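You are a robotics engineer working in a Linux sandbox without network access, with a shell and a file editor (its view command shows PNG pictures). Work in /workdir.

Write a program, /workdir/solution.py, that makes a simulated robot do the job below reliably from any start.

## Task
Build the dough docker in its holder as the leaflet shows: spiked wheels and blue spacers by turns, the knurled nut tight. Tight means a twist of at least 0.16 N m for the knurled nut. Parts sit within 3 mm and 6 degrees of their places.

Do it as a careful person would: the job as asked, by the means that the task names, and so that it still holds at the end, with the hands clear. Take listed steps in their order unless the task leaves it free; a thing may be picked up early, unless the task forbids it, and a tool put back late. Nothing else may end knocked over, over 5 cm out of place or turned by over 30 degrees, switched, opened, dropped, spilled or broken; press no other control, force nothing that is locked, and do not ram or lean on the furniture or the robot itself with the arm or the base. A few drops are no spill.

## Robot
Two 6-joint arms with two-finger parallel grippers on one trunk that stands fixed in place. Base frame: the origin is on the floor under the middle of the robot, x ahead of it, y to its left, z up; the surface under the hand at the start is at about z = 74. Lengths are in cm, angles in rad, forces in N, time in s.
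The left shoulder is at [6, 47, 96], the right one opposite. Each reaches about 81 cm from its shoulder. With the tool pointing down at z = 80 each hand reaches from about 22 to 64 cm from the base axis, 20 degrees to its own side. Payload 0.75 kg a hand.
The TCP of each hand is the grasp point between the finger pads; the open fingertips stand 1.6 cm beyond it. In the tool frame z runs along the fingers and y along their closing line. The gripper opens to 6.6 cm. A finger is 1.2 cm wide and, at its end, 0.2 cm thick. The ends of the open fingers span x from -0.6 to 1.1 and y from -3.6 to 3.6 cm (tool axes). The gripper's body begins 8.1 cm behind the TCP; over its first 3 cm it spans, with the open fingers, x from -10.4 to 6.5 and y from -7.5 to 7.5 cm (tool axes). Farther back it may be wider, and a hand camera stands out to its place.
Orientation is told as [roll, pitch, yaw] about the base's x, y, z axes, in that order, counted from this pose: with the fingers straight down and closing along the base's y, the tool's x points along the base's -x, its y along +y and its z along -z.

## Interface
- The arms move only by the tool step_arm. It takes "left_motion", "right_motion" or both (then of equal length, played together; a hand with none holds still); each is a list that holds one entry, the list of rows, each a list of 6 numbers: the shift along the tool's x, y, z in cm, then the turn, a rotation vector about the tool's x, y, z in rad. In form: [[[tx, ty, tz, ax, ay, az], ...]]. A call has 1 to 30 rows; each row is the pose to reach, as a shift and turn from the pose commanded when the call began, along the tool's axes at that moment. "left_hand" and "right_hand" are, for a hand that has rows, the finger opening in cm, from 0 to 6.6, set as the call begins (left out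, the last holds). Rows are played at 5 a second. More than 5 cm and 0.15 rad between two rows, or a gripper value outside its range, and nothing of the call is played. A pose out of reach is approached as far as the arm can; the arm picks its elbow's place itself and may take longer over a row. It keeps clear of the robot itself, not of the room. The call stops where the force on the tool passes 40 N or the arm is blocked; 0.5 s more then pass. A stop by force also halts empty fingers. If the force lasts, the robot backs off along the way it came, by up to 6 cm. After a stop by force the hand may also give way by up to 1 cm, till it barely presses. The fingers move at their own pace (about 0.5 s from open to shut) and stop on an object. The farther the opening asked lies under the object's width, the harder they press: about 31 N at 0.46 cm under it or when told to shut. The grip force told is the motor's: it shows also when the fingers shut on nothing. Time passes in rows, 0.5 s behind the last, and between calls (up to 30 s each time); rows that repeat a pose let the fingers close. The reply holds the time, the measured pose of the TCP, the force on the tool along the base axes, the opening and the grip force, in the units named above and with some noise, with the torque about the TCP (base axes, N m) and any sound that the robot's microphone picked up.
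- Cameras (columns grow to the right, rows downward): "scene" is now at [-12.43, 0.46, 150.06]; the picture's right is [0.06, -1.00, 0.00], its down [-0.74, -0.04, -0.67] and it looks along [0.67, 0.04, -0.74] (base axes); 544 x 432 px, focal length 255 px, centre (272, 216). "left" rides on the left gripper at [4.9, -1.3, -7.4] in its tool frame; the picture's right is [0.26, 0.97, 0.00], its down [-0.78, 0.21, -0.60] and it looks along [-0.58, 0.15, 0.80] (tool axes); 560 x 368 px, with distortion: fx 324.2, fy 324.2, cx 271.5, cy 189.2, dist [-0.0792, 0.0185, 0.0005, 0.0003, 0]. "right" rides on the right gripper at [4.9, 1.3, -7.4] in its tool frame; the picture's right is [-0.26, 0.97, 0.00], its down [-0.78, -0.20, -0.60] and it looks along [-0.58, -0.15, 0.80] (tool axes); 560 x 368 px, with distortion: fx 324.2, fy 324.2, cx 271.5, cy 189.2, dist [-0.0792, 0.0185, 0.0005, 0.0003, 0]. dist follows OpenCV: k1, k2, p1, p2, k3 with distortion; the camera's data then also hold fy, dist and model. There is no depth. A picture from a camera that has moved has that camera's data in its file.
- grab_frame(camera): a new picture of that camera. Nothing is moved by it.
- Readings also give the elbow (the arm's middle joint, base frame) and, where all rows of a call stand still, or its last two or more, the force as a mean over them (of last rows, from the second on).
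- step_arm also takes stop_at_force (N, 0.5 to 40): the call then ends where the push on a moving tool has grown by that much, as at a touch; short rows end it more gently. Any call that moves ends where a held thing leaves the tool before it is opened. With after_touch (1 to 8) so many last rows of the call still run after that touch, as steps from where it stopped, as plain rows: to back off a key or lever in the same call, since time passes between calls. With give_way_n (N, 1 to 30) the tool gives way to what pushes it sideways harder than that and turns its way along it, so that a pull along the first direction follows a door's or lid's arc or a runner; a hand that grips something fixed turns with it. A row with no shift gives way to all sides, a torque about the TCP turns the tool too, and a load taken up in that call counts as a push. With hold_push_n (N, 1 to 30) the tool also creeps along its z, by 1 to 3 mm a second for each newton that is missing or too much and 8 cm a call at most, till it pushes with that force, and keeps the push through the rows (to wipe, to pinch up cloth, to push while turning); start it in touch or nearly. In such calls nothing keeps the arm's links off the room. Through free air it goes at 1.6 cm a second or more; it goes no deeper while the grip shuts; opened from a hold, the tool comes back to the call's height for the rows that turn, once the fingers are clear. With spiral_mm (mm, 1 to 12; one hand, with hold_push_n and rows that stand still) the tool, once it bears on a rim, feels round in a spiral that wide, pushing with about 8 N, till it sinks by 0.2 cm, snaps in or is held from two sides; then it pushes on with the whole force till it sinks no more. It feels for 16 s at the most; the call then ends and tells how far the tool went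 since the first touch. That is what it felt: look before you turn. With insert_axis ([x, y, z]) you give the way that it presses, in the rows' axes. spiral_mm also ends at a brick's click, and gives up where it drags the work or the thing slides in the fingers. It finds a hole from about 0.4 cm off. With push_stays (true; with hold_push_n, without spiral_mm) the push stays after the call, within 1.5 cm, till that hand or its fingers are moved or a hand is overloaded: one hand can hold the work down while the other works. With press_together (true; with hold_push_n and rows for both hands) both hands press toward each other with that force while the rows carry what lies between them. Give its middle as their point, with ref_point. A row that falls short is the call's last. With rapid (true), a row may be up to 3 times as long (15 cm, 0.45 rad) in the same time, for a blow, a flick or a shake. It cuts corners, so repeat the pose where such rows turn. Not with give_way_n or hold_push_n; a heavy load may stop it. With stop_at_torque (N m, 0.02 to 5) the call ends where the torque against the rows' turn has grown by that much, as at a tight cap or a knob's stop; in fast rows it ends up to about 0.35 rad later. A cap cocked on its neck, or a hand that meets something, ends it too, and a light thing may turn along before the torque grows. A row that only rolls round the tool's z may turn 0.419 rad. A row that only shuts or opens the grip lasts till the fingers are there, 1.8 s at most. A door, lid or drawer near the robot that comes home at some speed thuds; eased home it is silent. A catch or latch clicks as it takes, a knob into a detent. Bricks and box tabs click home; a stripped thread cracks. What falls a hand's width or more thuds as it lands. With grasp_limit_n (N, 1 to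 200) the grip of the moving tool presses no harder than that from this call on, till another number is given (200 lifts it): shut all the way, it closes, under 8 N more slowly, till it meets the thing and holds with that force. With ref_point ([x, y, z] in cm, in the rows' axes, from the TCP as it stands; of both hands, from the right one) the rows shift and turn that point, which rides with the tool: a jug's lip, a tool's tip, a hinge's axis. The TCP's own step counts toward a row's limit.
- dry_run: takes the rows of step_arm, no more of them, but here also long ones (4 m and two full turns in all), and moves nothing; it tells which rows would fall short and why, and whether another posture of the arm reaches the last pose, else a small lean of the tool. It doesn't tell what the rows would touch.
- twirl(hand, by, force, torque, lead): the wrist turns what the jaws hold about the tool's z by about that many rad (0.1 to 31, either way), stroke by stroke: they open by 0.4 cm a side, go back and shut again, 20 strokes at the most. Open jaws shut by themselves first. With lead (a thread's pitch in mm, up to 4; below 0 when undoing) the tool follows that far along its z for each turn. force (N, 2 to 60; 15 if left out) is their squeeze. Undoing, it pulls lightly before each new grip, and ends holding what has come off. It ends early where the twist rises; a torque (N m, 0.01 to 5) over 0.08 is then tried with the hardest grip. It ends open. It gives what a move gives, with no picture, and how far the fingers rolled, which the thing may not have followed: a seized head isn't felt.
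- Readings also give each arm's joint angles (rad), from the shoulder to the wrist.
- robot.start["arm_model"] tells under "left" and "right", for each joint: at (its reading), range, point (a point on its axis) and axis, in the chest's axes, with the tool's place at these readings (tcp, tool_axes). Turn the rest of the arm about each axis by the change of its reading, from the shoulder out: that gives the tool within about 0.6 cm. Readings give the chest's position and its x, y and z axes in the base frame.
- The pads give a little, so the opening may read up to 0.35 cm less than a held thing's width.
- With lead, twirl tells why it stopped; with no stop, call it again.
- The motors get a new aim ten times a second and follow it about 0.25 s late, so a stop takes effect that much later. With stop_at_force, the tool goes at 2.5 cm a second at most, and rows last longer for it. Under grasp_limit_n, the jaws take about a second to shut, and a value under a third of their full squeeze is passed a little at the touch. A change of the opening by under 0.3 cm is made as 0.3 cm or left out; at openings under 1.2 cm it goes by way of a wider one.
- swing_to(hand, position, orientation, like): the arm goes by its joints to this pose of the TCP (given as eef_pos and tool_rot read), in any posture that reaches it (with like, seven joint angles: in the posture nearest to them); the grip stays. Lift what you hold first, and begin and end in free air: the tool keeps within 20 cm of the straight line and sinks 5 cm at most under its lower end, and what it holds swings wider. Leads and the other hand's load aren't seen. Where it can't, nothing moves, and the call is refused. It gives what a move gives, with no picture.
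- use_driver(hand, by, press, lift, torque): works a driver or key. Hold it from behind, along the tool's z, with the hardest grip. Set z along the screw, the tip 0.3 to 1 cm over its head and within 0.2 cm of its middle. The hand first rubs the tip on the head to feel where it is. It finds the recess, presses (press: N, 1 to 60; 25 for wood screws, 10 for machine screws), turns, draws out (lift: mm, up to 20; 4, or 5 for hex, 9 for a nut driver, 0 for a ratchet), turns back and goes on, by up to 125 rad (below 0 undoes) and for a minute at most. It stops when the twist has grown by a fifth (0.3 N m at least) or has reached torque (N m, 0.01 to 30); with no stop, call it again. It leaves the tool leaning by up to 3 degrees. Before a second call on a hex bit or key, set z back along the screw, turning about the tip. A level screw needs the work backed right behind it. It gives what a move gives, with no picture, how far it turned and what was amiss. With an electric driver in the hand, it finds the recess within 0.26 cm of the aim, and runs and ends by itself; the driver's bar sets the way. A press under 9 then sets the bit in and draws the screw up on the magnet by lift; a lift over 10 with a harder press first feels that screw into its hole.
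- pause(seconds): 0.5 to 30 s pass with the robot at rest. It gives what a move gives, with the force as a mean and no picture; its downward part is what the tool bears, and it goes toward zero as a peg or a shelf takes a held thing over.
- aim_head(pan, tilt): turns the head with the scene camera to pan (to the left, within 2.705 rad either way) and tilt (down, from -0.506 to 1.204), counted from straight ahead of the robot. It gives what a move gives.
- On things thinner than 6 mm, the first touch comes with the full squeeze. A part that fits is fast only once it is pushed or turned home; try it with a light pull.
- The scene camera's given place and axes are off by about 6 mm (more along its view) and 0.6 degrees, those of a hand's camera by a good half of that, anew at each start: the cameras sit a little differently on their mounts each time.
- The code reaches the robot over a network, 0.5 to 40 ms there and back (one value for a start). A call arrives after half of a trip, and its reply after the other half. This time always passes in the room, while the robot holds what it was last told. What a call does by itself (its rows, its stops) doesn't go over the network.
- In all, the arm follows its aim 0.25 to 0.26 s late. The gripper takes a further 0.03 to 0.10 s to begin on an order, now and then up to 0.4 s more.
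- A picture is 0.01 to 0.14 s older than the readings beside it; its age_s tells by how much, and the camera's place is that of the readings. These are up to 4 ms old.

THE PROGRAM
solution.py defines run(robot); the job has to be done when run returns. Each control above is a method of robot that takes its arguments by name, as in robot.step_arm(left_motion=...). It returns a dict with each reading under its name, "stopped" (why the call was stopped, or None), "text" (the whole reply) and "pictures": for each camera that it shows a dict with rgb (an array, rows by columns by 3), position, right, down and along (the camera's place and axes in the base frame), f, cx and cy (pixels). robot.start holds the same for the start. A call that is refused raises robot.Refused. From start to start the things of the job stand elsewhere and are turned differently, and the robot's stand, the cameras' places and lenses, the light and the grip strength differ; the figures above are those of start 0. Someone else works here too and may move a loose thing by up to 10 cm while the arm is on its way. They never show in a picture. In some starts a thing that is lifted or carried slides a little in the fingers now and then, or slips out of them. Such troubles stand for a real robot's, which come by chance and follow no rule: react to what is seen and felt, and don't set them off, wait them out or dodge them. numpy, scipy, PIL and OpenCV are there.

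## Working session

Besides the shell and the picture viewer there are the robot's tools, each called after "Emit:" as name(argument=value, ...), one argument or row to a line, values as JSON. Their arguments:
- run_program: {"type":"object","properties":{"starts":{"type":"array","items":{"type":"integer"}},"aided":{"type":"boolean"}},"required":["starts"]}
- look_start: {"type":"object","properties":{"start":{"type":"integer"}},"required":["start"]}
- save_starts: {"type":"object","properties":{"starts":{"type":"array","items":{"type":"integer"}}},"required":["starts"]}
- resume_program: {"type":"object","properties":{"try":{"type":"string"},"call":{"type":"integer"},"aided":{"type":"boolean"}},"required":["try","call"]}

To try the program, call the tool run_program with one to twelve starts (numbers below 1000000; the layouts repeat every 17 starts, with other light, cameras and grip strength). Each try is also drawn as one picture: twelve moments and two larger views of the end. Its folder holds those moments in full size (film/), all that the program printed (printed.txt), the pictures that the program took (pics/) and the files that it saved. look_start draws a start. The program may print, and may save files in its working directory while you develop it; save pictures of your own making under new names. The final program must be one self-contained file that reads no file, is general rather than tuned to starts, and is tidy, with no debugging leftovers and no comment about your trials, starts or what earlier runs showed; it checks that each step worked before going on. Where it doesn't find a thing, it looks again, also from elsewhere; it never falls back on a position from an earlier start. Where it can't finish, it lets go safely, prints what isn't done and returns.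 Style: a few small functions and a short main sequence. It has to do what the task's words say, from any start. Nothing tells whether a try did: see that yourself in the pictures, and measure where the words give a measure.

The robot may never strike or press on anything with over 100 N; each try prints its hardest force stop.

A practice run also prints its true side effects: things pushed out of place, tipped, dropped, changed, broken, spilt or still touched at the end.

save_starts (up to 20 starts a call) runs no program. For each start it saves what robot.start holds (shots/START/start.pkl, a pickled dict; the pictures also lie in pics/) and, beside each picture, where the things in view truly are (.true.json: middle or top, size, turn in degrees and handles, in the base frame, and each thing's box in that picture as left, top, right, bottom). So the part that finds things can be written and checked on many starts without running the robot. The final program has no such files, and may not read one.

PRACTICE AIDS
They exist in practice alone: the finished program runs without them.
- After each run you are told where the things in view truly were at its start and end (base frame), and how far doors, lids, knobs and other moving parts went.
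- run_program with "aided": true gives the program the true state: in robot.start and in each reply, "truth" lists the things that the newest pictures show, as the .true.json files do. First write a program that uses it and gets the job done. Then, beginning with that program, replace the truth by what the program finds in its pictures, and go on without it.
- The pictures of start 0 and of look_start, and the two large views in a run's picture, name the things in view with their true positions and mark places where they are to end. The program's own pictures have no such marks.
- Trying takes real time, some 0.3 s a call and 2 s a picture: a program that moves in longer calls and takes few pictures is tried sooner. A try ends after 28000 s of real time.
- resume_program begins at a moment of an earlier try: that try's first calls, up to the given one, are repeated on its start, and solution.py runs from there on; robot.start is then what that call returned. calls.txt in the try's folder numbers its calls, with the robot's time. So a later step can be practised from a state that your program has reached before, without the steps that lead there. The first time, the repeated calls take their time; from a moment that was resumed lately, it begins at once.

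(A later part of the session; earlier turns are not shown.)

View /workdir/v/a.png

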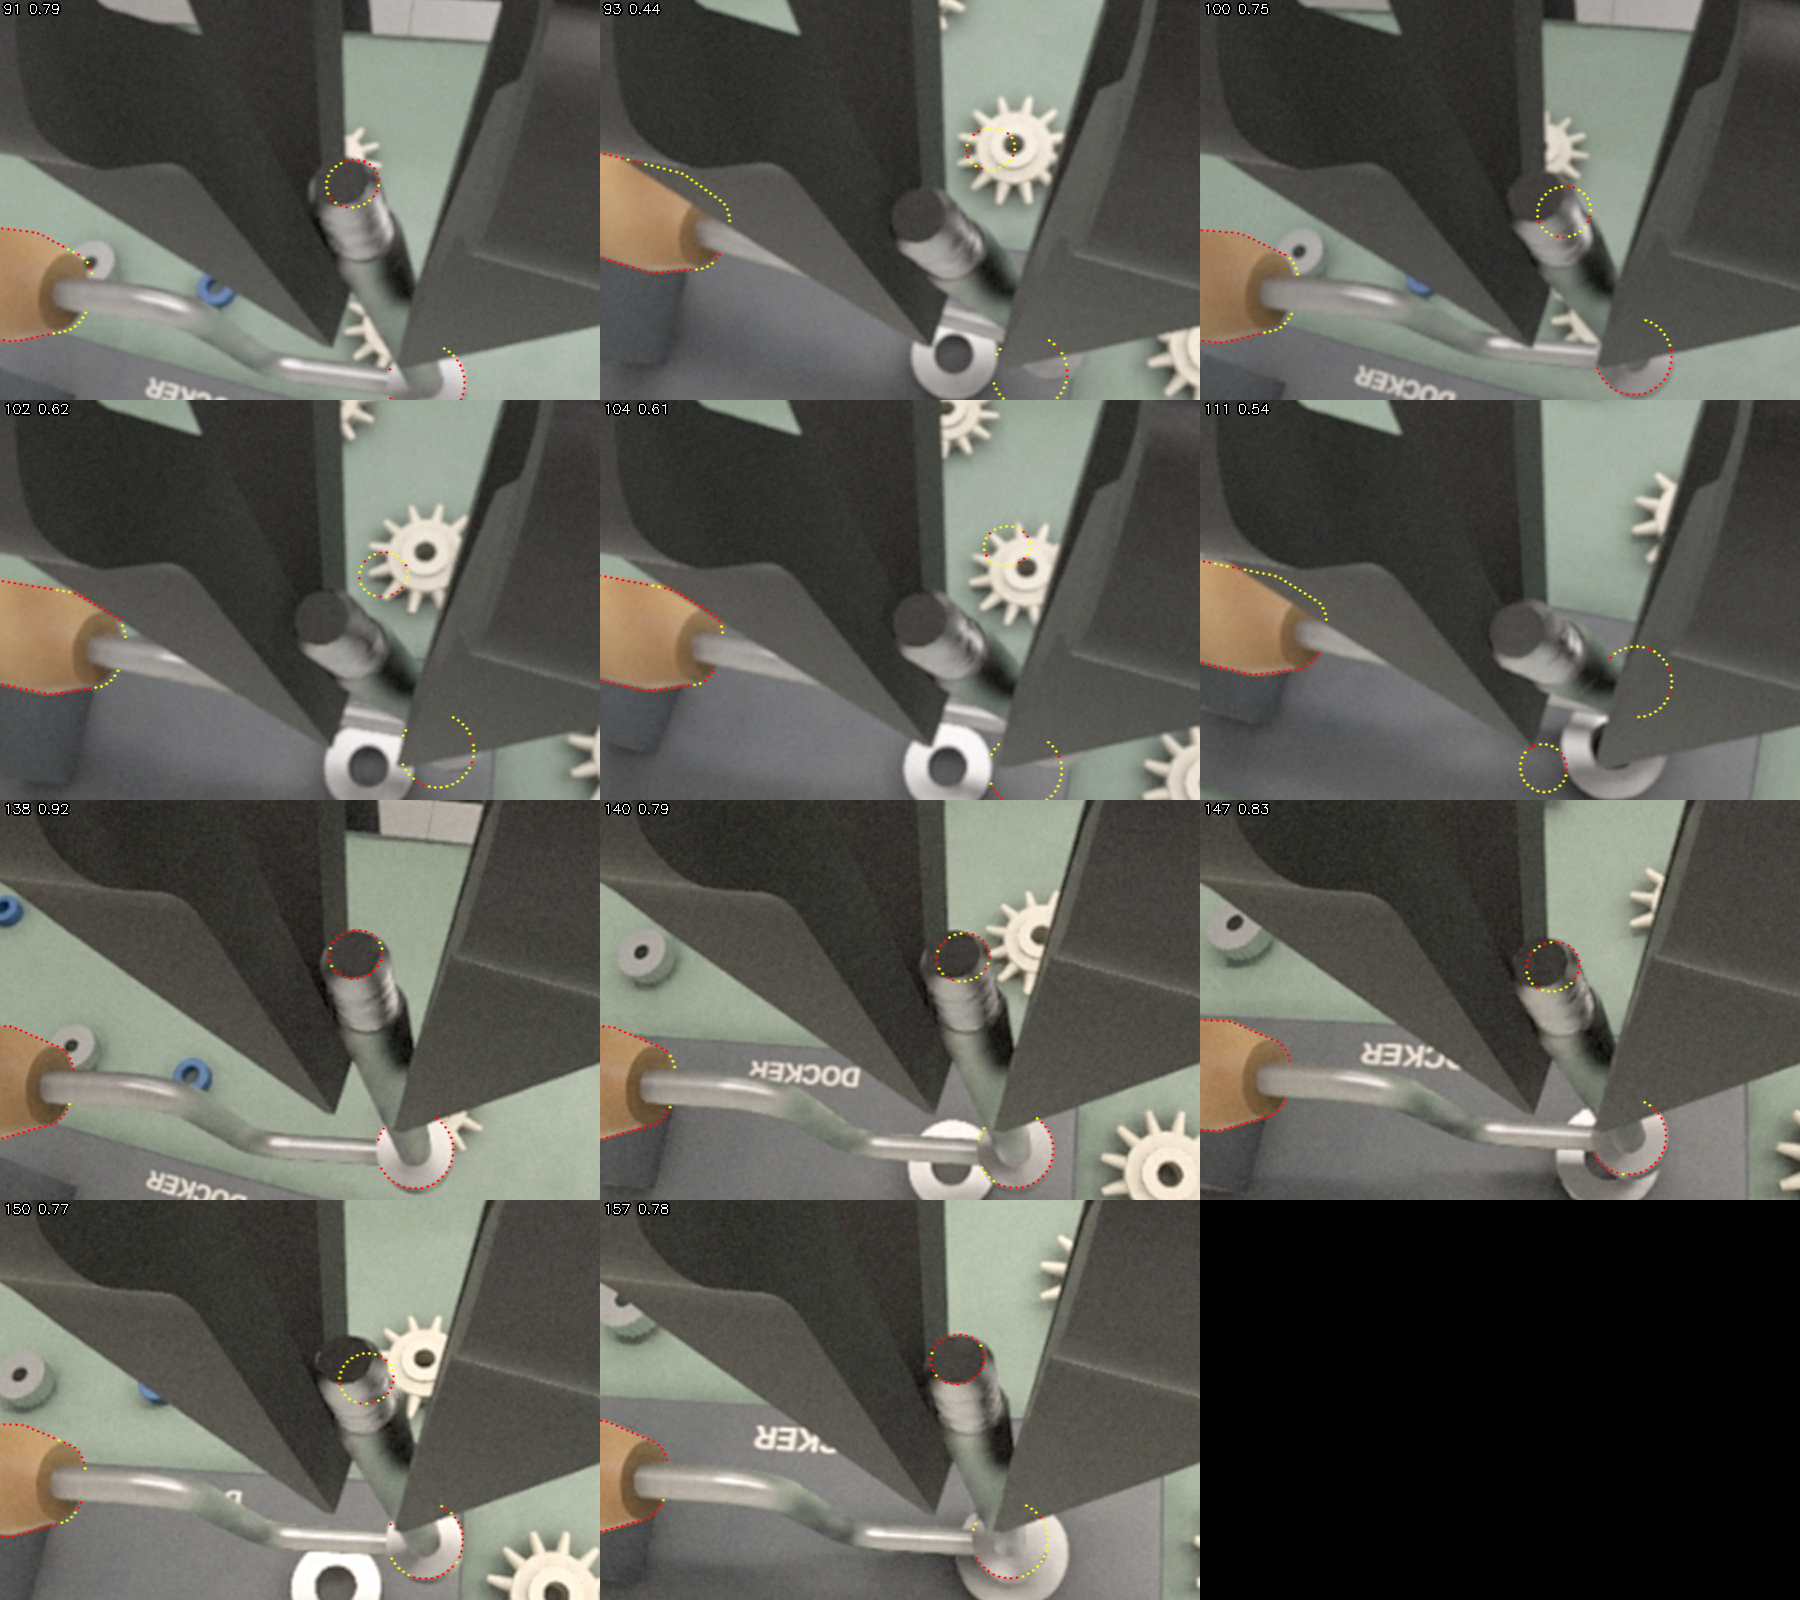

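```bash
cd /workdir; ls; wc -l src/*; ls runs | tail -8; cat src/a_geo.py src/b_models.py
```

```text
dev
pics
runs
shots
solution.py
src
src_old
src_v1
src_v2
src_v3
src_v4
src_v5
src_v6
src_v7
start0
tools
trace.txt
v
   91 src/a_geo.py
  114 src/b_models.py
  130 src/c_view.py
  206 src/d_arm.py
   76 src/e_maps.py
  337 src/f_bench.py
   90 src/g_survey.py
  179 src/h_pick.py
  110 src/i_holder.py
   59 src/j_tip.py
  131 src/k_frame.py
   91 src/l_thread.py
   97 src/m_nut.py
   54 src/n_main.py
 1765 total
051_start124
051_start134
051_start137
051_start149
051_start153
051_start160
051_start177
051_start52
"""Builds the dough docker in its holder: the frame, wheels and spacers by turns, the nut.

Lengths are in cm, angles in rad, and a pose is a 4 x 4 matrix in the base frame.
"""
from collections import Counter, namedtuple
from contextlib import suppress
from itertools import product

import cv2
import numpy as np
from scipy.spatial.transform import Rotation

TABLE = 74.0


class Unfinished(Exception):
    """A step could not be done."""


# ---------------------------------------------------------------- poses and shapes

def shift(x=0.0, y=0.0, z=0.0):
    pose = np.eye(4)
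    pose[:3, 3] = x, y, z
    return pose


def turn(x=0.0, y=0.0, z=0.0):
    pose = np.eye(4)
    pose[:3, :3] = cv2.Rodrigues(np.array([x, y, z], float))[0]
    return pose


def moved(step):
    """The pose of a shift and a rotation vector, given as six numbers."""
    return shift(*step[:3]) @ turn(*step[3:6])


def step_between(start, end):
    """The shift and rotation vector that lead from one pose to another, in the first's axes."""
    pose = inverse(start) @ end
    return np.r_[pose[:3, 3], Rotation.from_matrix(pose[:3, :3]).as_rotvec()]


def apply(pose, points):
    return np.asarray(points, float) @ pose[:3, :3].T + pose[:3, 3]


def lifted(pose, height):
    return shift(z=height) @ pose


def heading(pose):
    return np.arctan2(pose[1, 0], pose[0, 0])


def upright(point, yaw=0.0):
    return shift(*point) @ turn(z=yaw)


def on_table(x, y, yaw=0.0):
    return upright((x, y, TABLE), yaw)


def tool(point, yaw, lean=0.0):
    """A tool pose with a level closing line; the fingers lean toward the camera's side, yaw."""
    return upright(point, yaw) @ turn(y=-lean) @ turn(x=np.pi)


def line(start, end, pitch=1.5):
    """The poses on the straight way from start to end."""
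    step = step_between(start, end)
    count = int(max(norm(step[:3]) / pitch, norm(step[3:]) / 0.1)) + 1
    return [start @ moved(step * k / count) for k in range(1, count + 1)]


def ring(radius, z, count=32):
    angles = np.arange(count) * 2 * np.pi / count
    return np.c_[radius * np.cos(angles), radius * np.sin(angles), np.full(count, z)]


def lathed(*profile, count=32):
    """The corners of a round body about z, from (radius, z) pairs."""
    return np.vstack([ring(radius, z, count) for radius, z in profile])


def block(xs, ys, zs):
    return np.array([(x, y, z) for x in xs for y in ys for z in zs], float)


inverse, norm = np.linalg.inv, np.linalg.norm


# ---------------------------------------------------------------- the things

# A solid is convex. Its edge lists the changes of (light, green, blue) of which one is met on
# leaving it, each scaled to 1; against numbers the solids behind that edge, 0 for none.
Solid = namedtuple("Solid", "corners edge against", defaults=(None, (0,)))
# A kind of thing: its solids, its patches of colour from above, the turns in which it is sought,
# its radius and height if it is round, the pose in which it lies, and the support that a fit needs.
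Kind = namedtuple("Kind", "name solids patches turns radius height lying least", defaults=(0, 0, np.eye(4), 0.7))
# Something that stands in a hand's way: a rectangle grown by a radius, up to a height.
Obstacle = namedtuple("Obstacle", "pose half radius top")


class Thing:
    def __init__(self, kind, pose):
        self.kind, self.pose = kind, pose


def placed(pose, solids):
    return [solid._replace(corners=apply(pose, solid.corners)) for solid in solids]


TO_GREEN, TO_LIGHT, TO_DARK, FROM_BLUE = [(0, 25, 0)], [(5, 0, 0)], [(-5, 0, 0)], [(0, 0, -5)]
TO_ANY = TO_GREEN + TO_LIGHT + TO_DARK
DARK, STEEL, CREAM, BLUE, WOOD = range(5)
ALONG_X = turn(y=np.pi / 2)

SOCKET, RING_TOP, RING_RADIUS = shift(-7.5, 0, 0), 2.6, 1.8
PLATE = block((-12.5, 12.5), (-5, 5), (0.2, 0.95))
HOLDER = Kind("holder", [
    Solid(PLATE, TO_GREEN),
    Solid(apply(SOCKET, ring(RING_RADIUS, RING_TOP)), TO_DARK, (0, 1)),
    Solid(apply(SOCKET, ring(0.845, RING_TOP)), TO_LIGHT, (2,)),
    Solid(block((6, 8.44), (-2.19, 2.19), (1, 10.7)), TO_GREEN),
], {DARK: [PLATE]}, np.radians(range(0, 180, 3)))

# The frame's origin is its threaded tip; z runs up the axle and x along the handle.
FOOT, COLLAR, THREAD, WIRE_X, HANDLE_Z = -16.0, -12.6, -1.4, 5.0, -7.12
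SEAT = SOCKET @ shift(z=17.2)


def frame_solids(edge, girth=1.0):
    """The steel rods, which seem thinner where their sides mirror the table, then the handle."""
    handle = shift(z=HANDLE_Z) @ ALONG_X
    rods = [(np.eye(4), 0.8, FOOT + 0.05, -14.6), (shift(z=-13.62) @ ALONG_X, 0.37, 1, WIRE_X - 0.9),
            (np.eye(4), 1.1, -14.6, COLLAR - 0.08), (shift(WIRE_X), 0.37, -12.7, HANDLE_Z - 0.9),
            (handle, 0.37, WIRE_X + 0.9, 8), (np.eye(4), 0.5, COLLAR, THREAD), (np.eye(4), 0.39, THREAD, -0.05)]
    return ([Solid(apply(pose, lathed((radius * girth, start), (radius * girth, end))), edge)
             for pose, radius, start, end in rods]
            + [Solid(apply(handle, lathed((0.9, 8.03), (1.31, 9.3), (1.31, 18.6), (0.9, 19.2))), [(0, 0, 3)])])


def lying_frame(side):
    """The frame lying on one side or the other, about its middle."""
    lying = shift(-8, -8 * side, 1.48) @ turn(x=side * (np.pi / 2 - 0.025))
    solids = [solid._replace(edge=TO_GREEN) for solid in placed(lying, frame_solids(None, 0.85))]
    patches = {STEEL: [solid.corners for solid in solids[:-1]], WOOD: [solids[-1].corners]}
    return Kind("frame", solids, patches, np.radians(range(0, 360, 4)), lying=lying, least=0.5)


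FRAME, LYING_FRAMES = Kind("frame", frame_solids(TO_ANY), {}, []), [lying_frame(1), lying_frame(-1)]
PINCH = shift(z=-2.3)  # where fingers hold the axle, and about which point it is seen from above
FRAME_FROM_ABOVE = placed(inverse(PINCH), [
    *frame_solids(None)[3:5], frame_solids(None)[1], Solid(ring(1.1, COLLAR), TO_DARK + TO_GREEN),
    *frame_solids(None)[5:], Solid(ring(0.29, 0), TO_LIGHT + TO_GREEN, (0, 6))])
FRAME_BALLS = np.array([(0, 0, z, 1.2) for z in range(-15, 0, 3)] + [(4.5, 0, -13, 1.2)]
                       + [(x, 0, HANDLE_Z, 1.7) for x in range(6, 20, 3)])

SPIKES = [apply(shift(z=0.7) @ turn(z=k * np.pi / 6) @ ALONG_X, lathed((0.28, 1.8), (0.135, 2.78), count=8))
          for k in range(12)]
WHEEL = Kind("wheel", [Solid(spike, TO_GREEN + TO_DARK) for spike in SPIKES] + [
    Solid(lathed((1.8, 0.35), (1.8, 1.05)), TO_GREEN + TO_DARK),
    Solid(ring(0.54, 1.4), TO_LIGHT + TO_DARK, (13,)),
], {CREAM: SPIKES + [ring(1.8, 0)]}, np.radians(range(0, 30, 6)), 2.8, 1.4)
SPACER = Kind("spacer", [
    Solid(lathed((1.0, 0), (1.0, 1.0)), FROM_BLUE),
    Solid(ring(0.55, 1.0), TO_LIGHT + TO_DARK, (1,)),
], {BLUE: [ring(1.0, 0)]}, [0.0], 1.0, 1.0)
NUT = Kind("nut", [
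    Solid(ring(1.325, 1.5), TO_GREEN + TO_DARK),
    Solid(ring(0.415, 1.5), TO_LIGHT + TO_DARK, (1,)),
], {STEEL: [ring(1.3, 0)]}, [0.0], 1.35, 1.5)
STACK = [WHEEL, SPACER] * 4 + [WHEEL]
ORDER = [FRAME, *STACK, NUT]
UPRIGHT = {kind.name: kind for kind in ORDER}


def on_rim(kind, solids, least):
    lying = shift(-kind.height / 2, 0, kind.radius) @ ALONG_X
    return kind._replace(solids=placed(lying, solids), turns=np.radians(range(0, 360, 30)),
                         height=2 * kind.radius, lying=lying, least=least)


NUT_ON_RIM = on_rim(NUT, [Solid(lathed((0.85, 0), (0.85, 0.5)), TO_ANY),
                          Solid(lathed((1.35, 0.5), (1.35, 1.5)), TO_ANY)], 0.52)
NUT_ON_HEAD = NUT._replace(lying=shift(z=NUT.height) @ turn(x=np.pi), least=0.49, solids=[
    Solid(ring(1.325, 1.0), TO_GREEN + TO_DARK),
    Solid(lathed((0.85, 1.0), (0.85, 1.5)), TO_LIGHT + TO_DARK, (0, 1)),
    Solid(ring(0.415, 1.5), TO_LIGHT + TO_DARK, (2,))])
# The ways in which each thing may come to lie.
RESTS = {"frame": LYING_FRAMES, "wheel": [WHEEL], "spacer": [SPACER, on_rim(SPACER, SPACER.solids[:1], 0.7)],
         "nut": [NUT, NUT_ON_HEAD, NUT_ON_RIM]}

TIP = block((-0.2, 0.8), (0, 0.17), (1.65,))
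KNUCKLE = np.array([(-1.47, 0.35, -2), (1.6, 0.35, -2), (-1.47, 1.78, -2), (1.5, 1.78, -2)])


def finger_solids(opening):
    """The ends of the two fingers, then the rest of them, in the tool's axes."""
    middle = (TIP.mean(0) + 3 * KNUCKLE) / 4 + (TIP[[0, 2, 1, 3]] - TIP.mean(0)) / 4
    pieces = [(np.r_[TIP, middle], TO_LIGHT), (np.r_[middle, block((-3.2, 2.6), (0.5, 3.6), (-5.5,))], None)]
    return [Solid((corners + (0, opening / 2, 0)) * (1, side, 1), edge)
            for corners, edge in pieces for side in (1, -1)]
```

```bash
cd /workdir; cat src/c_view.py src/d_arm.py
```

```text
# ---------------------------------------------------------------- pictures

Fit = namedtuple("Fit", "pose support covariance")


def sample(image, pixels):
    pixels = pixels.astype(np.float32)
    return cv2.remap(image, pixels[..., 0], pixels[..., 1], cv2.INTER_LINEAR)


def best_of(fits):
    return max(fits, key=lambda fit: fit.support, default=Fit(None, 0.0, None))


def camera_pose(picture):
    pose = shift(*picture["position"])
    axes = np.c_[picture["right"], picture["down"], picture["along"]]
    pose[:3, :3] = Rotation.from_matrix(axes).as_matrix()
    return pose


class View:
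    """A picture, its camera's pose, and the pixels that are hidden by known things."""

    def __init__(self, picture, pose):
        self.picture, self.pose = picture, pose
        self.rgb = cv2.GaussianBlur(picture["rgb"].astype(np.float32), (0, 0), 0.7)
        red, green, blue = cv2.split(np.log(cv2.GaussianBlur(self.rgb, (0, 0), 0.7) + 6))
        self.colour = np.dstack([(red + green + blue) / 3, green - (red + blue) / 2, blue - red])
        self.hidden = np.ones(red.shape, np.uint8)
        self.hidden[3:-3, 3:-3] = 0

    def project(self, points):
        local = apply(inverse(self.pose), points)
        flat = np.clip(local[..., :2] / np.maximum(local[..., 2:], 0.5), -2, 2)
        k1, k2 = self.picture.get("dist", (0, 0))[:2]
        square = (flat ** 2).sum(-1, keepdims=True)
        flat = flat * (1 + k1 * square + k2 * square ** 2)
        return flat * self.picture["f"] + (self.picture["cx"], self.picture["cy"])

    def outline(self, corners):
        """Points along the outline of a convex body, their pixels and the outward normals."""
        local = apply(inverse(self.pose), corners)
        flat = local[:, :2] / np.maximum(local[:, 2:], 0.5) * self.picture["f"]
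        hull = cv2.convexHull(flat.astype(np.float32), returnPoints=False)[:, 0]
        hull = np.r_[hull, hull[0]]
        along = np.r_[0, np.cumsum(norm(np.diff(flat[hull], axis=0), axis=1))]
        stops = np.linspace(0, along[-1], int(np.clip(along[-1] / 3, 12, 250)), endpoint=False)
        points, ahead = (np.array([np.interp(stops + extra, along, column)
                                   for column in corners[hull].T]).T for extra in (0.3, 0.4))
        pixels = self.project(points)
        tangents = self.project(ahead) - pixels
        return points, pixels, tangents[:, ::-1] * (1, -1) / (norm(tangents, axis=1)[:, None] + 1e-9)

    def hide(self, solids, pose, margin=4):
        for solid in placed(pose, solids):
            if apply(inverse(self.pose), solid.corners)[:, 2].min() > -1:
                pixels = self.outline(solid.corners)[1].astype(np.int32)
                cv2.fillPoly(self.hidden, [pixels], 1)
                cv2.polylines(self.hidden, [pixels], True, 1, 2 * margin + 1)

    def edges(self, solids, pose, span):
        """Seeks each solid's outline within span pixels of where the pose puts it.

        Gives the points sought, the pixels found, the normals, and which were found.
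        """
        outlines = [self.outline(apply(pose, solid.corners)) for solid in solids]
        labels = np.zeros_like(self.hidden)
        for number, (_, pixels, _) in enumerate(outlines, 1):
            cv2.fillPoly(labels, [np.round(pixels).astype(np.int32)], number)
        labels[self.hidden > 0] = 255
        offsets = np.arange(-span - 2, span + 2.1, 0.5)
        results = []
        for number, (solid, (points, pixels, normals)) in enumerate(zip(solids, outlines), 1):
            outside, inside = (labels[tuple(np.clip(np.round(pixels + side * normals).astype(int)[:, ::-1],
                                                    0, np.array(labels.shape) - 1).T)] for side in (2.5, -2))
            keep = np.isin(outside, solid.against) & (inside <= number)
            if solid.edge is None or not keep.any():
                continue
            probes = pixels[keep, None] + offsets[:, None] * normals[keep, None]
            rgb, colour = sample(self.rgb, probes), sample(self.colour, probes)
            slope = norm(rgb[:, 6:-2] - rgb[:, 2:-6], axis=2)
            change = (colour[:, 8:] - colour[:, :-8]) @ np.transpose(solid.edge)
            to_glare = (rgb[:, 8:].min(2) > 230) & (rgb[:, 8:].min(2) > rgb[:, :-8].min(2) + 15)
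            match = np.clip(change.max(2), to_glare, 1) * (sample(self.hidden, probes)[:, 4:-4] == 0)
            peak = (slope[:, 1:-1] >= slope[:, :-2]) & (slope[:, 1:-1] > slope[:, 2:])
            score = peak * (match * np.sqrt(slope) * np.exp(-(offsets[4:-4] / span) ** 2))[:, 1:-1]
            rows, best = np.arange(len(score)), score.argmax(1) + 1
            before, at, after = (slope[rows, best + k] for k in (-1, 0, 1))
            found = offsets[best + 4] + np.clip((after - before) / (8 * at - 4 * before - 4 * after + 1e-6), -0.5, 0.5)
            results.append((points[keep], pixels[keep] + found[:, None] * normals[keep], normals[keep],
                            (match[rows, best] > 0.5) & (score.max(1) > 0)))
        return [np.concatenate(part) for part in zip(*results)]

    def fit(self, solids, guess, spread, spans=(8, 5, 3, 2)):
        """Moves the guessed pose, within about spread, till the solids' outlines lie on edges.

        The support is the share of the visible outline that then has an edge within a pixel.
        A seventh unknown takes up the blur, which puts all edges a little out or in.
        """
        state, stiffness = np.zeros(7), np.diag(1 / np.r_[spread, 0.4] ** 2)
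        for span in spans:
            pose = guess @ moved(state)
            found = self.edges(solids, pose, span)
            if not found or found[3].sum() < 10:
                return Fit(guess, 0.0, None)
            points, pixels, normals, good = found
            points = apply(inverse(pose), points)

            def misses(state):
                projected = self.project(apply(guess @ moved(state), points))
                return ((projected - pixels) * normals).sum(1) + state[6]

            for scale in (span / 2, span / 3, span / 4):
                miss = misses(state)
                slopes = np.array([misses(state + 1e-5 * unit) - miss for unit in np.eye(7)]) / 1e-5
                weighted = slopes * good / (1 + (miss / scale) ** 2) ** 2
                covariance = inverse(weighted @ slopes.T + stiffness)
                state = state - covariance @ (weighted @ miss + stiffness @ state)
        return Fit(guess @ moved(state), np.mean(good & (abs(misses(state)) < 1)), covariance[:6, :6])

    def seek(self, solids, guess, spread, reach, spans=(12, 8, 5, 3, 2)):
        """As fit, but unless that is plainly right, also from starts up to reach across the picture."""
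        fits, steps = [self.fit(solids, guess, spread, spans)], np.linspace(-reach, reach, 5)
        if fits[0].support < 0.8:
            starts = block(steps, steps, [0]) @ self.pose[:3, :3].T
            fits += [self.fit(solids, shift(*start) @ guess, spread, spans) for start in starts]
        return best_of(fits)


# ---------------------------------------------------------------- the arms

UPPER_ARM, FOREARM, HAND = np.array([5.955, 0, 30]), 30.0, 19.98
LOWEST = np.array([-3.0, -1.7, 0.3, -3.0, 0.15, -3.03])
HIGHEST = np.array([3.0, 1.215, 3.05, 3.0, 2.17, 3.03])
SPARE = np.array([0.1, 0.04, 0.33, 0.2, 0.15, 0.1])
OPEN = 6.6
# Balls (x, y, z, radius) that enclose the hand, and a finger whose pad lies at y = 0.
HAND_BALLS = np.array([(0, 5.5, -9.2, 2.4), (0, -5.5, -9.2, 2.4), (0, 0, -10, 3.2), (4.7, 1, -8.6, 2.2),
                       (4.7, -1, -8.6, 2.2), (-6, 0, -12.2, 3), (-10, 0, -12.2, 4.2), (0, 0, -15, 4), (0, 0, -20, 4)])
FINGER_BALLS = np.array([(0.3, 0.1, 1.2, 0.55), (0.25, 0.45, 0.2, 0.9), (0.1, 0.9, -1.6, 1.4),
                         (0, 1.5, -4.2, 2.3), (0, 2, -7, 2.3)])


class Arm:
    """An arm with soft, sticky joints whose readings are off by fixed errors.

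    Joints are given as they are read; poses as they truly are.
    """

    def __init__(self, robot, side, errors):
        self.robot, self.side = robot, side
        self.sign = 1 if side == "left" else -1
        self.shoulder = np.array([6, 47 * self.sign, 96.0])
        self.rest = tool((34, 42 * self.sign, TABLE + 27), np.pi - 0.5 * self.sign)
        self.errors = errors  # of the six joints, then of the camera's mount
        self.sag = np.zeros(6)
        self.held = None  # a thing, with its pose in the tool's axes
        self.read(robot.start)
        self.aim = self.forward(self.joints)
        self.mount = inverse(self.aim) @ camera_pose(robot.start["pictures"][side])
        self.mount[:3, 3] = 4.855, -1.29 * self.sign, -7.385

    def links(self, joints):
        """The poses of the elbow and of the TCP."""
        elbow = shift(*self.shoulder) @ turn(z=joints[0]) @ turn(y=joints[1]) @ shift(*UPPER_ARM) @ turn(y=joints[2])
        wrist = elbow @ shift(z=FOREARM) @ turn(z=joints[3]) @ turn(y=joints[4]) @ turn(z=joints[5])
        return elbow, wrist @ shift(z=HAND)

    def forward(self, joints):
        return self.links(joints)[1]

    def backward(self, pose):
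        x, y, z = pose[:3, 3] - HAND * pose[:3, 2] - self.shoulder
        upper, kink = norm(UPPER_ARM), np.arctan2(UPPER_ARM[0], UPPER_ARM[2])
        bend = np.arccos(np.clip((x * x + y * y + z * z - upper ** 2 - FOREARM ** 2) / (2 * upper * FOREARM), -1, 1))
        pitch = np.arctan2(np.hypot(x, y), z) - np.arctan2(FOREARM * np.sin(bend), upper + FOREARM * np.cos(bend))
        wrist = turn(y=-pitch - bend) @ turn(z=-np.arctan2(y, x)) @ pose
        return np.array([np.arctan2(y, x), pitch - kink, bend + kink, np.arctan2(wrist[1, 2], wrist[0, 2]),
                         np.arccos(np.clip(wrist[2, 2], -1, 1)), np.arctan2(wrist[2, 1], -wrist[2, 0])])

    def joints_for(self, pose):
        return self.backward(pose) - self.errors[:6]

    def reaches(self, pose, spare=1.0):
        joints = self.joints_for(pose)
        return (joints > LOWEST + spare * SPARE).all() and (joints < HIGHEST - spare * SPARE).all()

    def eased(self, pose, point):
        """The pose, leaned about a point toward the shoulder as far as the arm's reach asks."""
        axis = np.cross((0, 0, 1), self.shoulder - point)
        for lean in (0, 0.1, 0.2):
            leaned = shift(*point) @ turn(*lean * axis / norm(axis)) @ shift(*-point) @ pose
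            if self.reaches(leaned):
                break
        return leaned

    @property
    def pose(self):
        return self.forward(self.joints + self.errors[:6])

    def camera(self, joints, errors):
        return self.forward(joints + errors[:6]) @ self.mount @ moved(errors[6:])

    def balls(self, joints, opening=None, bare=False):
        """Balls that enclose the forearm, the hand and, unless bare, its load."""
        elbow, pose = self.links(joints + self.errors[:6])
        finger = FINGER_BALLS + (0, (self.opening if opening is None else opening) / 2, 0, 0)
        hand = np.r_[HAND_BALLS, finger, finger * (1, -1, 1, 1)]
        if self.held and not bare:
            kind = self.held.kind
            load = FRAME_BALLS if kind is FRAME else np.array([(0, 0, kind.height / 2, kind.radius)])
            hand = np.r_[hand, np.c_[apply(self.held.pose, load[:, :3]), load[:, 3]]]
        forearm = apply(elbow, [(0, 0, z) for z in (0, 8, 16, 24)])
        return np.r_[np.c_[apply(pose, hand[:, :3]), hand[:, 3]], np.c_[forearm, [4] * 4]]

    def path(self, stops):
        """Joint angles through some stops, as far apart as rows may be."""
        path = [stops[0]]
        for stop in stops[1:]:
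            fine = [self.forward(joints) for joints in np.linspace(path[-1], stop, 7)]
            steps = np.array([step_between(*pair) for pair in zip(fine, fine[1:])])
            count = 6 * max(norm(steps[:, :3], axis=1).max() / 4.7, norm(steps[:, 3:], axis=1).max() / 0.14)
            path += list(np.linspace(path[-1], stop, int(count) + 2)[1:])
        return path

    def steadied(self, joints):
        """Like the given joint angles, but such that a frame that hangs from the fingers stays upright."""
        if not (self.held and self.opening < 1.5 and self.held.kind is FRAME):
            return joints
        frame = self.forward(joints) @ self.held.pose
        steady = self.backward(upright(frame[:3, 3], heading(frame)) @ inverse(self.held.pose))
        return np.clip(np.r_[steady[:5], joints[5]], LOWEST, HIGHEST)

    def read(self, reply):
        pose = shift(*reply[self.side + "_eef_pos"])
        pose[:3, :3] = Rotation.from_euler("xyz", reply[self.side + "_tool_rot"]).as_matrix()
        self.joints = self.backward(pose @ turn(y=np.pi))
        self.opening, self.squeeze = reply[self.side + "_opening"], reply[self.side + "_gripper_force"]
        self.push, self.twist = reply[self.side + "_contact_force"][2], pose[:3, 2] @ reply[self.side + "_torque"]
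        self.stopped = reply.get("stopped") or ""

    def look(self):
        picture = self.robot.grab_frame(camera=self.side)["pictures"][self.side]
        return View(picture, self.camera(self.joints, self.errors))

    def friction(self, joints):
        """How far the aim must lead each joint to move it."""
        reach = norm(self.forward(joints)[:2, 3] - self.shoulder[:2])
        return np.array([4, 2 + 0.15 * reach, 4.5, 1.5, 1.5, 4]) / 1000

    def play(self, aims, opening=None, **options):
        """Plays the aims as rows; tells whether all were played."""
        for first in range(0, len(aims), 30):
            rows = aims[first:first + 30]
            call = {self.side + "_motion": [[step_between(self.aim, pose).tolist() for pose in rows]]}
            if opening is not None:
                call[self.side + "_hand"] = float(opening)
            reply = self.robot.step_arm(**call, **options)
            self.read(reply)
            short = self.stopped or "out of reach" in reply["text"]
            if "measured one" in self.stopped:
                self.aim = self.forward(self.joints)
            else:
                self.aim = self.forward(self.joints - self.sag) if short or "hold_push_n" in options else rows[-1]
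            if self.held and self.squeeze < 4:
                self.let_go(OPEN)
                raise Unfinished(f"something slipped out of the {self.side} hand")
            if short:
                return False
        return True

    def grip(self, opening, **options):
        self.play([self.aim] * 4, opening, **options)

    def let_go(self, opening):
        self.held = None
        self.grip(opening)

    def roll(self, angle, pace=0.41, **options):
        """Turns the last joint alone to an angle."""
        by = angle - self.backward(self.aim)[5]
        steps = np.linspace(0, by, int(abs(by) / pace) + 2)
        return self.play([self.aim @ turn(z=step) for step in steps], **options)

    def follow(self, path, opening=None, free=True):
        """Moves through a list of joint angles, leading each joint by its friction.

        In free air, what is left of the lag is taken as the sag of the joints.
        """
        aims, before = [self.aim], self.joints
        for joints in np.clip(path, LOWEST, HIGHEST):
            way = np.sign(joints - before) * (abs(joints - before) > 0.0008)
            lead, before = way * self.friction(joints), joints
            aim = self.forward(joints - self.sag + lead)
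            step = step_between(aims[-1], aim)
            aims += [aim] if norm(step[:3]) < 4.9 and norm(step[3:]) < 0.147 else line(aims[-1], aim, 4.5)
        played = self.play(aims[1:] + aims[-1:], opening)
        if played and free:
            self.sag += (self.joints - joints) * abs(way)
        return played

    def slide(self, goal, opening=None, free=True, pitch=1.5):
        """Moves straight to a pose."""
        return self.follow([self.joints_for(pose) for pose in line(self.pose, goal, pitch)], opening, free)

    def miss(self, goal):
        step = step_between(self.pose, goal)
        return max(norm(step[:3]), 6 * norm(step[3:]))

    def settle(self, goal, within=0.1, tries=4):
        """Moves straight to a pose and corrects till the readings show that it is there."""
        for _ in range(tries):
            if self.miss(goal) < within:
                return True
            self.slide(goal)
        return self.miss(goal) < within

    def sink(self, goal):
        """Comes slowly down to a pose; tells how high over it the hand stays."""
        self.slide(goal, free=False, pitch=0.7)
        return self.pose[2, 3] - goal[2, 3]

    def land(self, goal, feel=1.2):
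        """Comes down till the hand bears on something, at most by feel under a pose, and eases off there."""
        free = self.push
        for depth in np.arange(-0.3, feel + 0.1, 0.3):
            before = self.pose[2, 3]
            lag = self.sink(lifted(goal, -depth))
            if self.push > free + 7 or (lag > 0.3 and before - self.pose[2, 3] < 0.12):
                break
        goal = lifted(goal, self.pose[2, 3] - goal[2, 3])
        if self.sink(lifted(goal, 0.05)) > 0.1:
            self.sink(goal)
```

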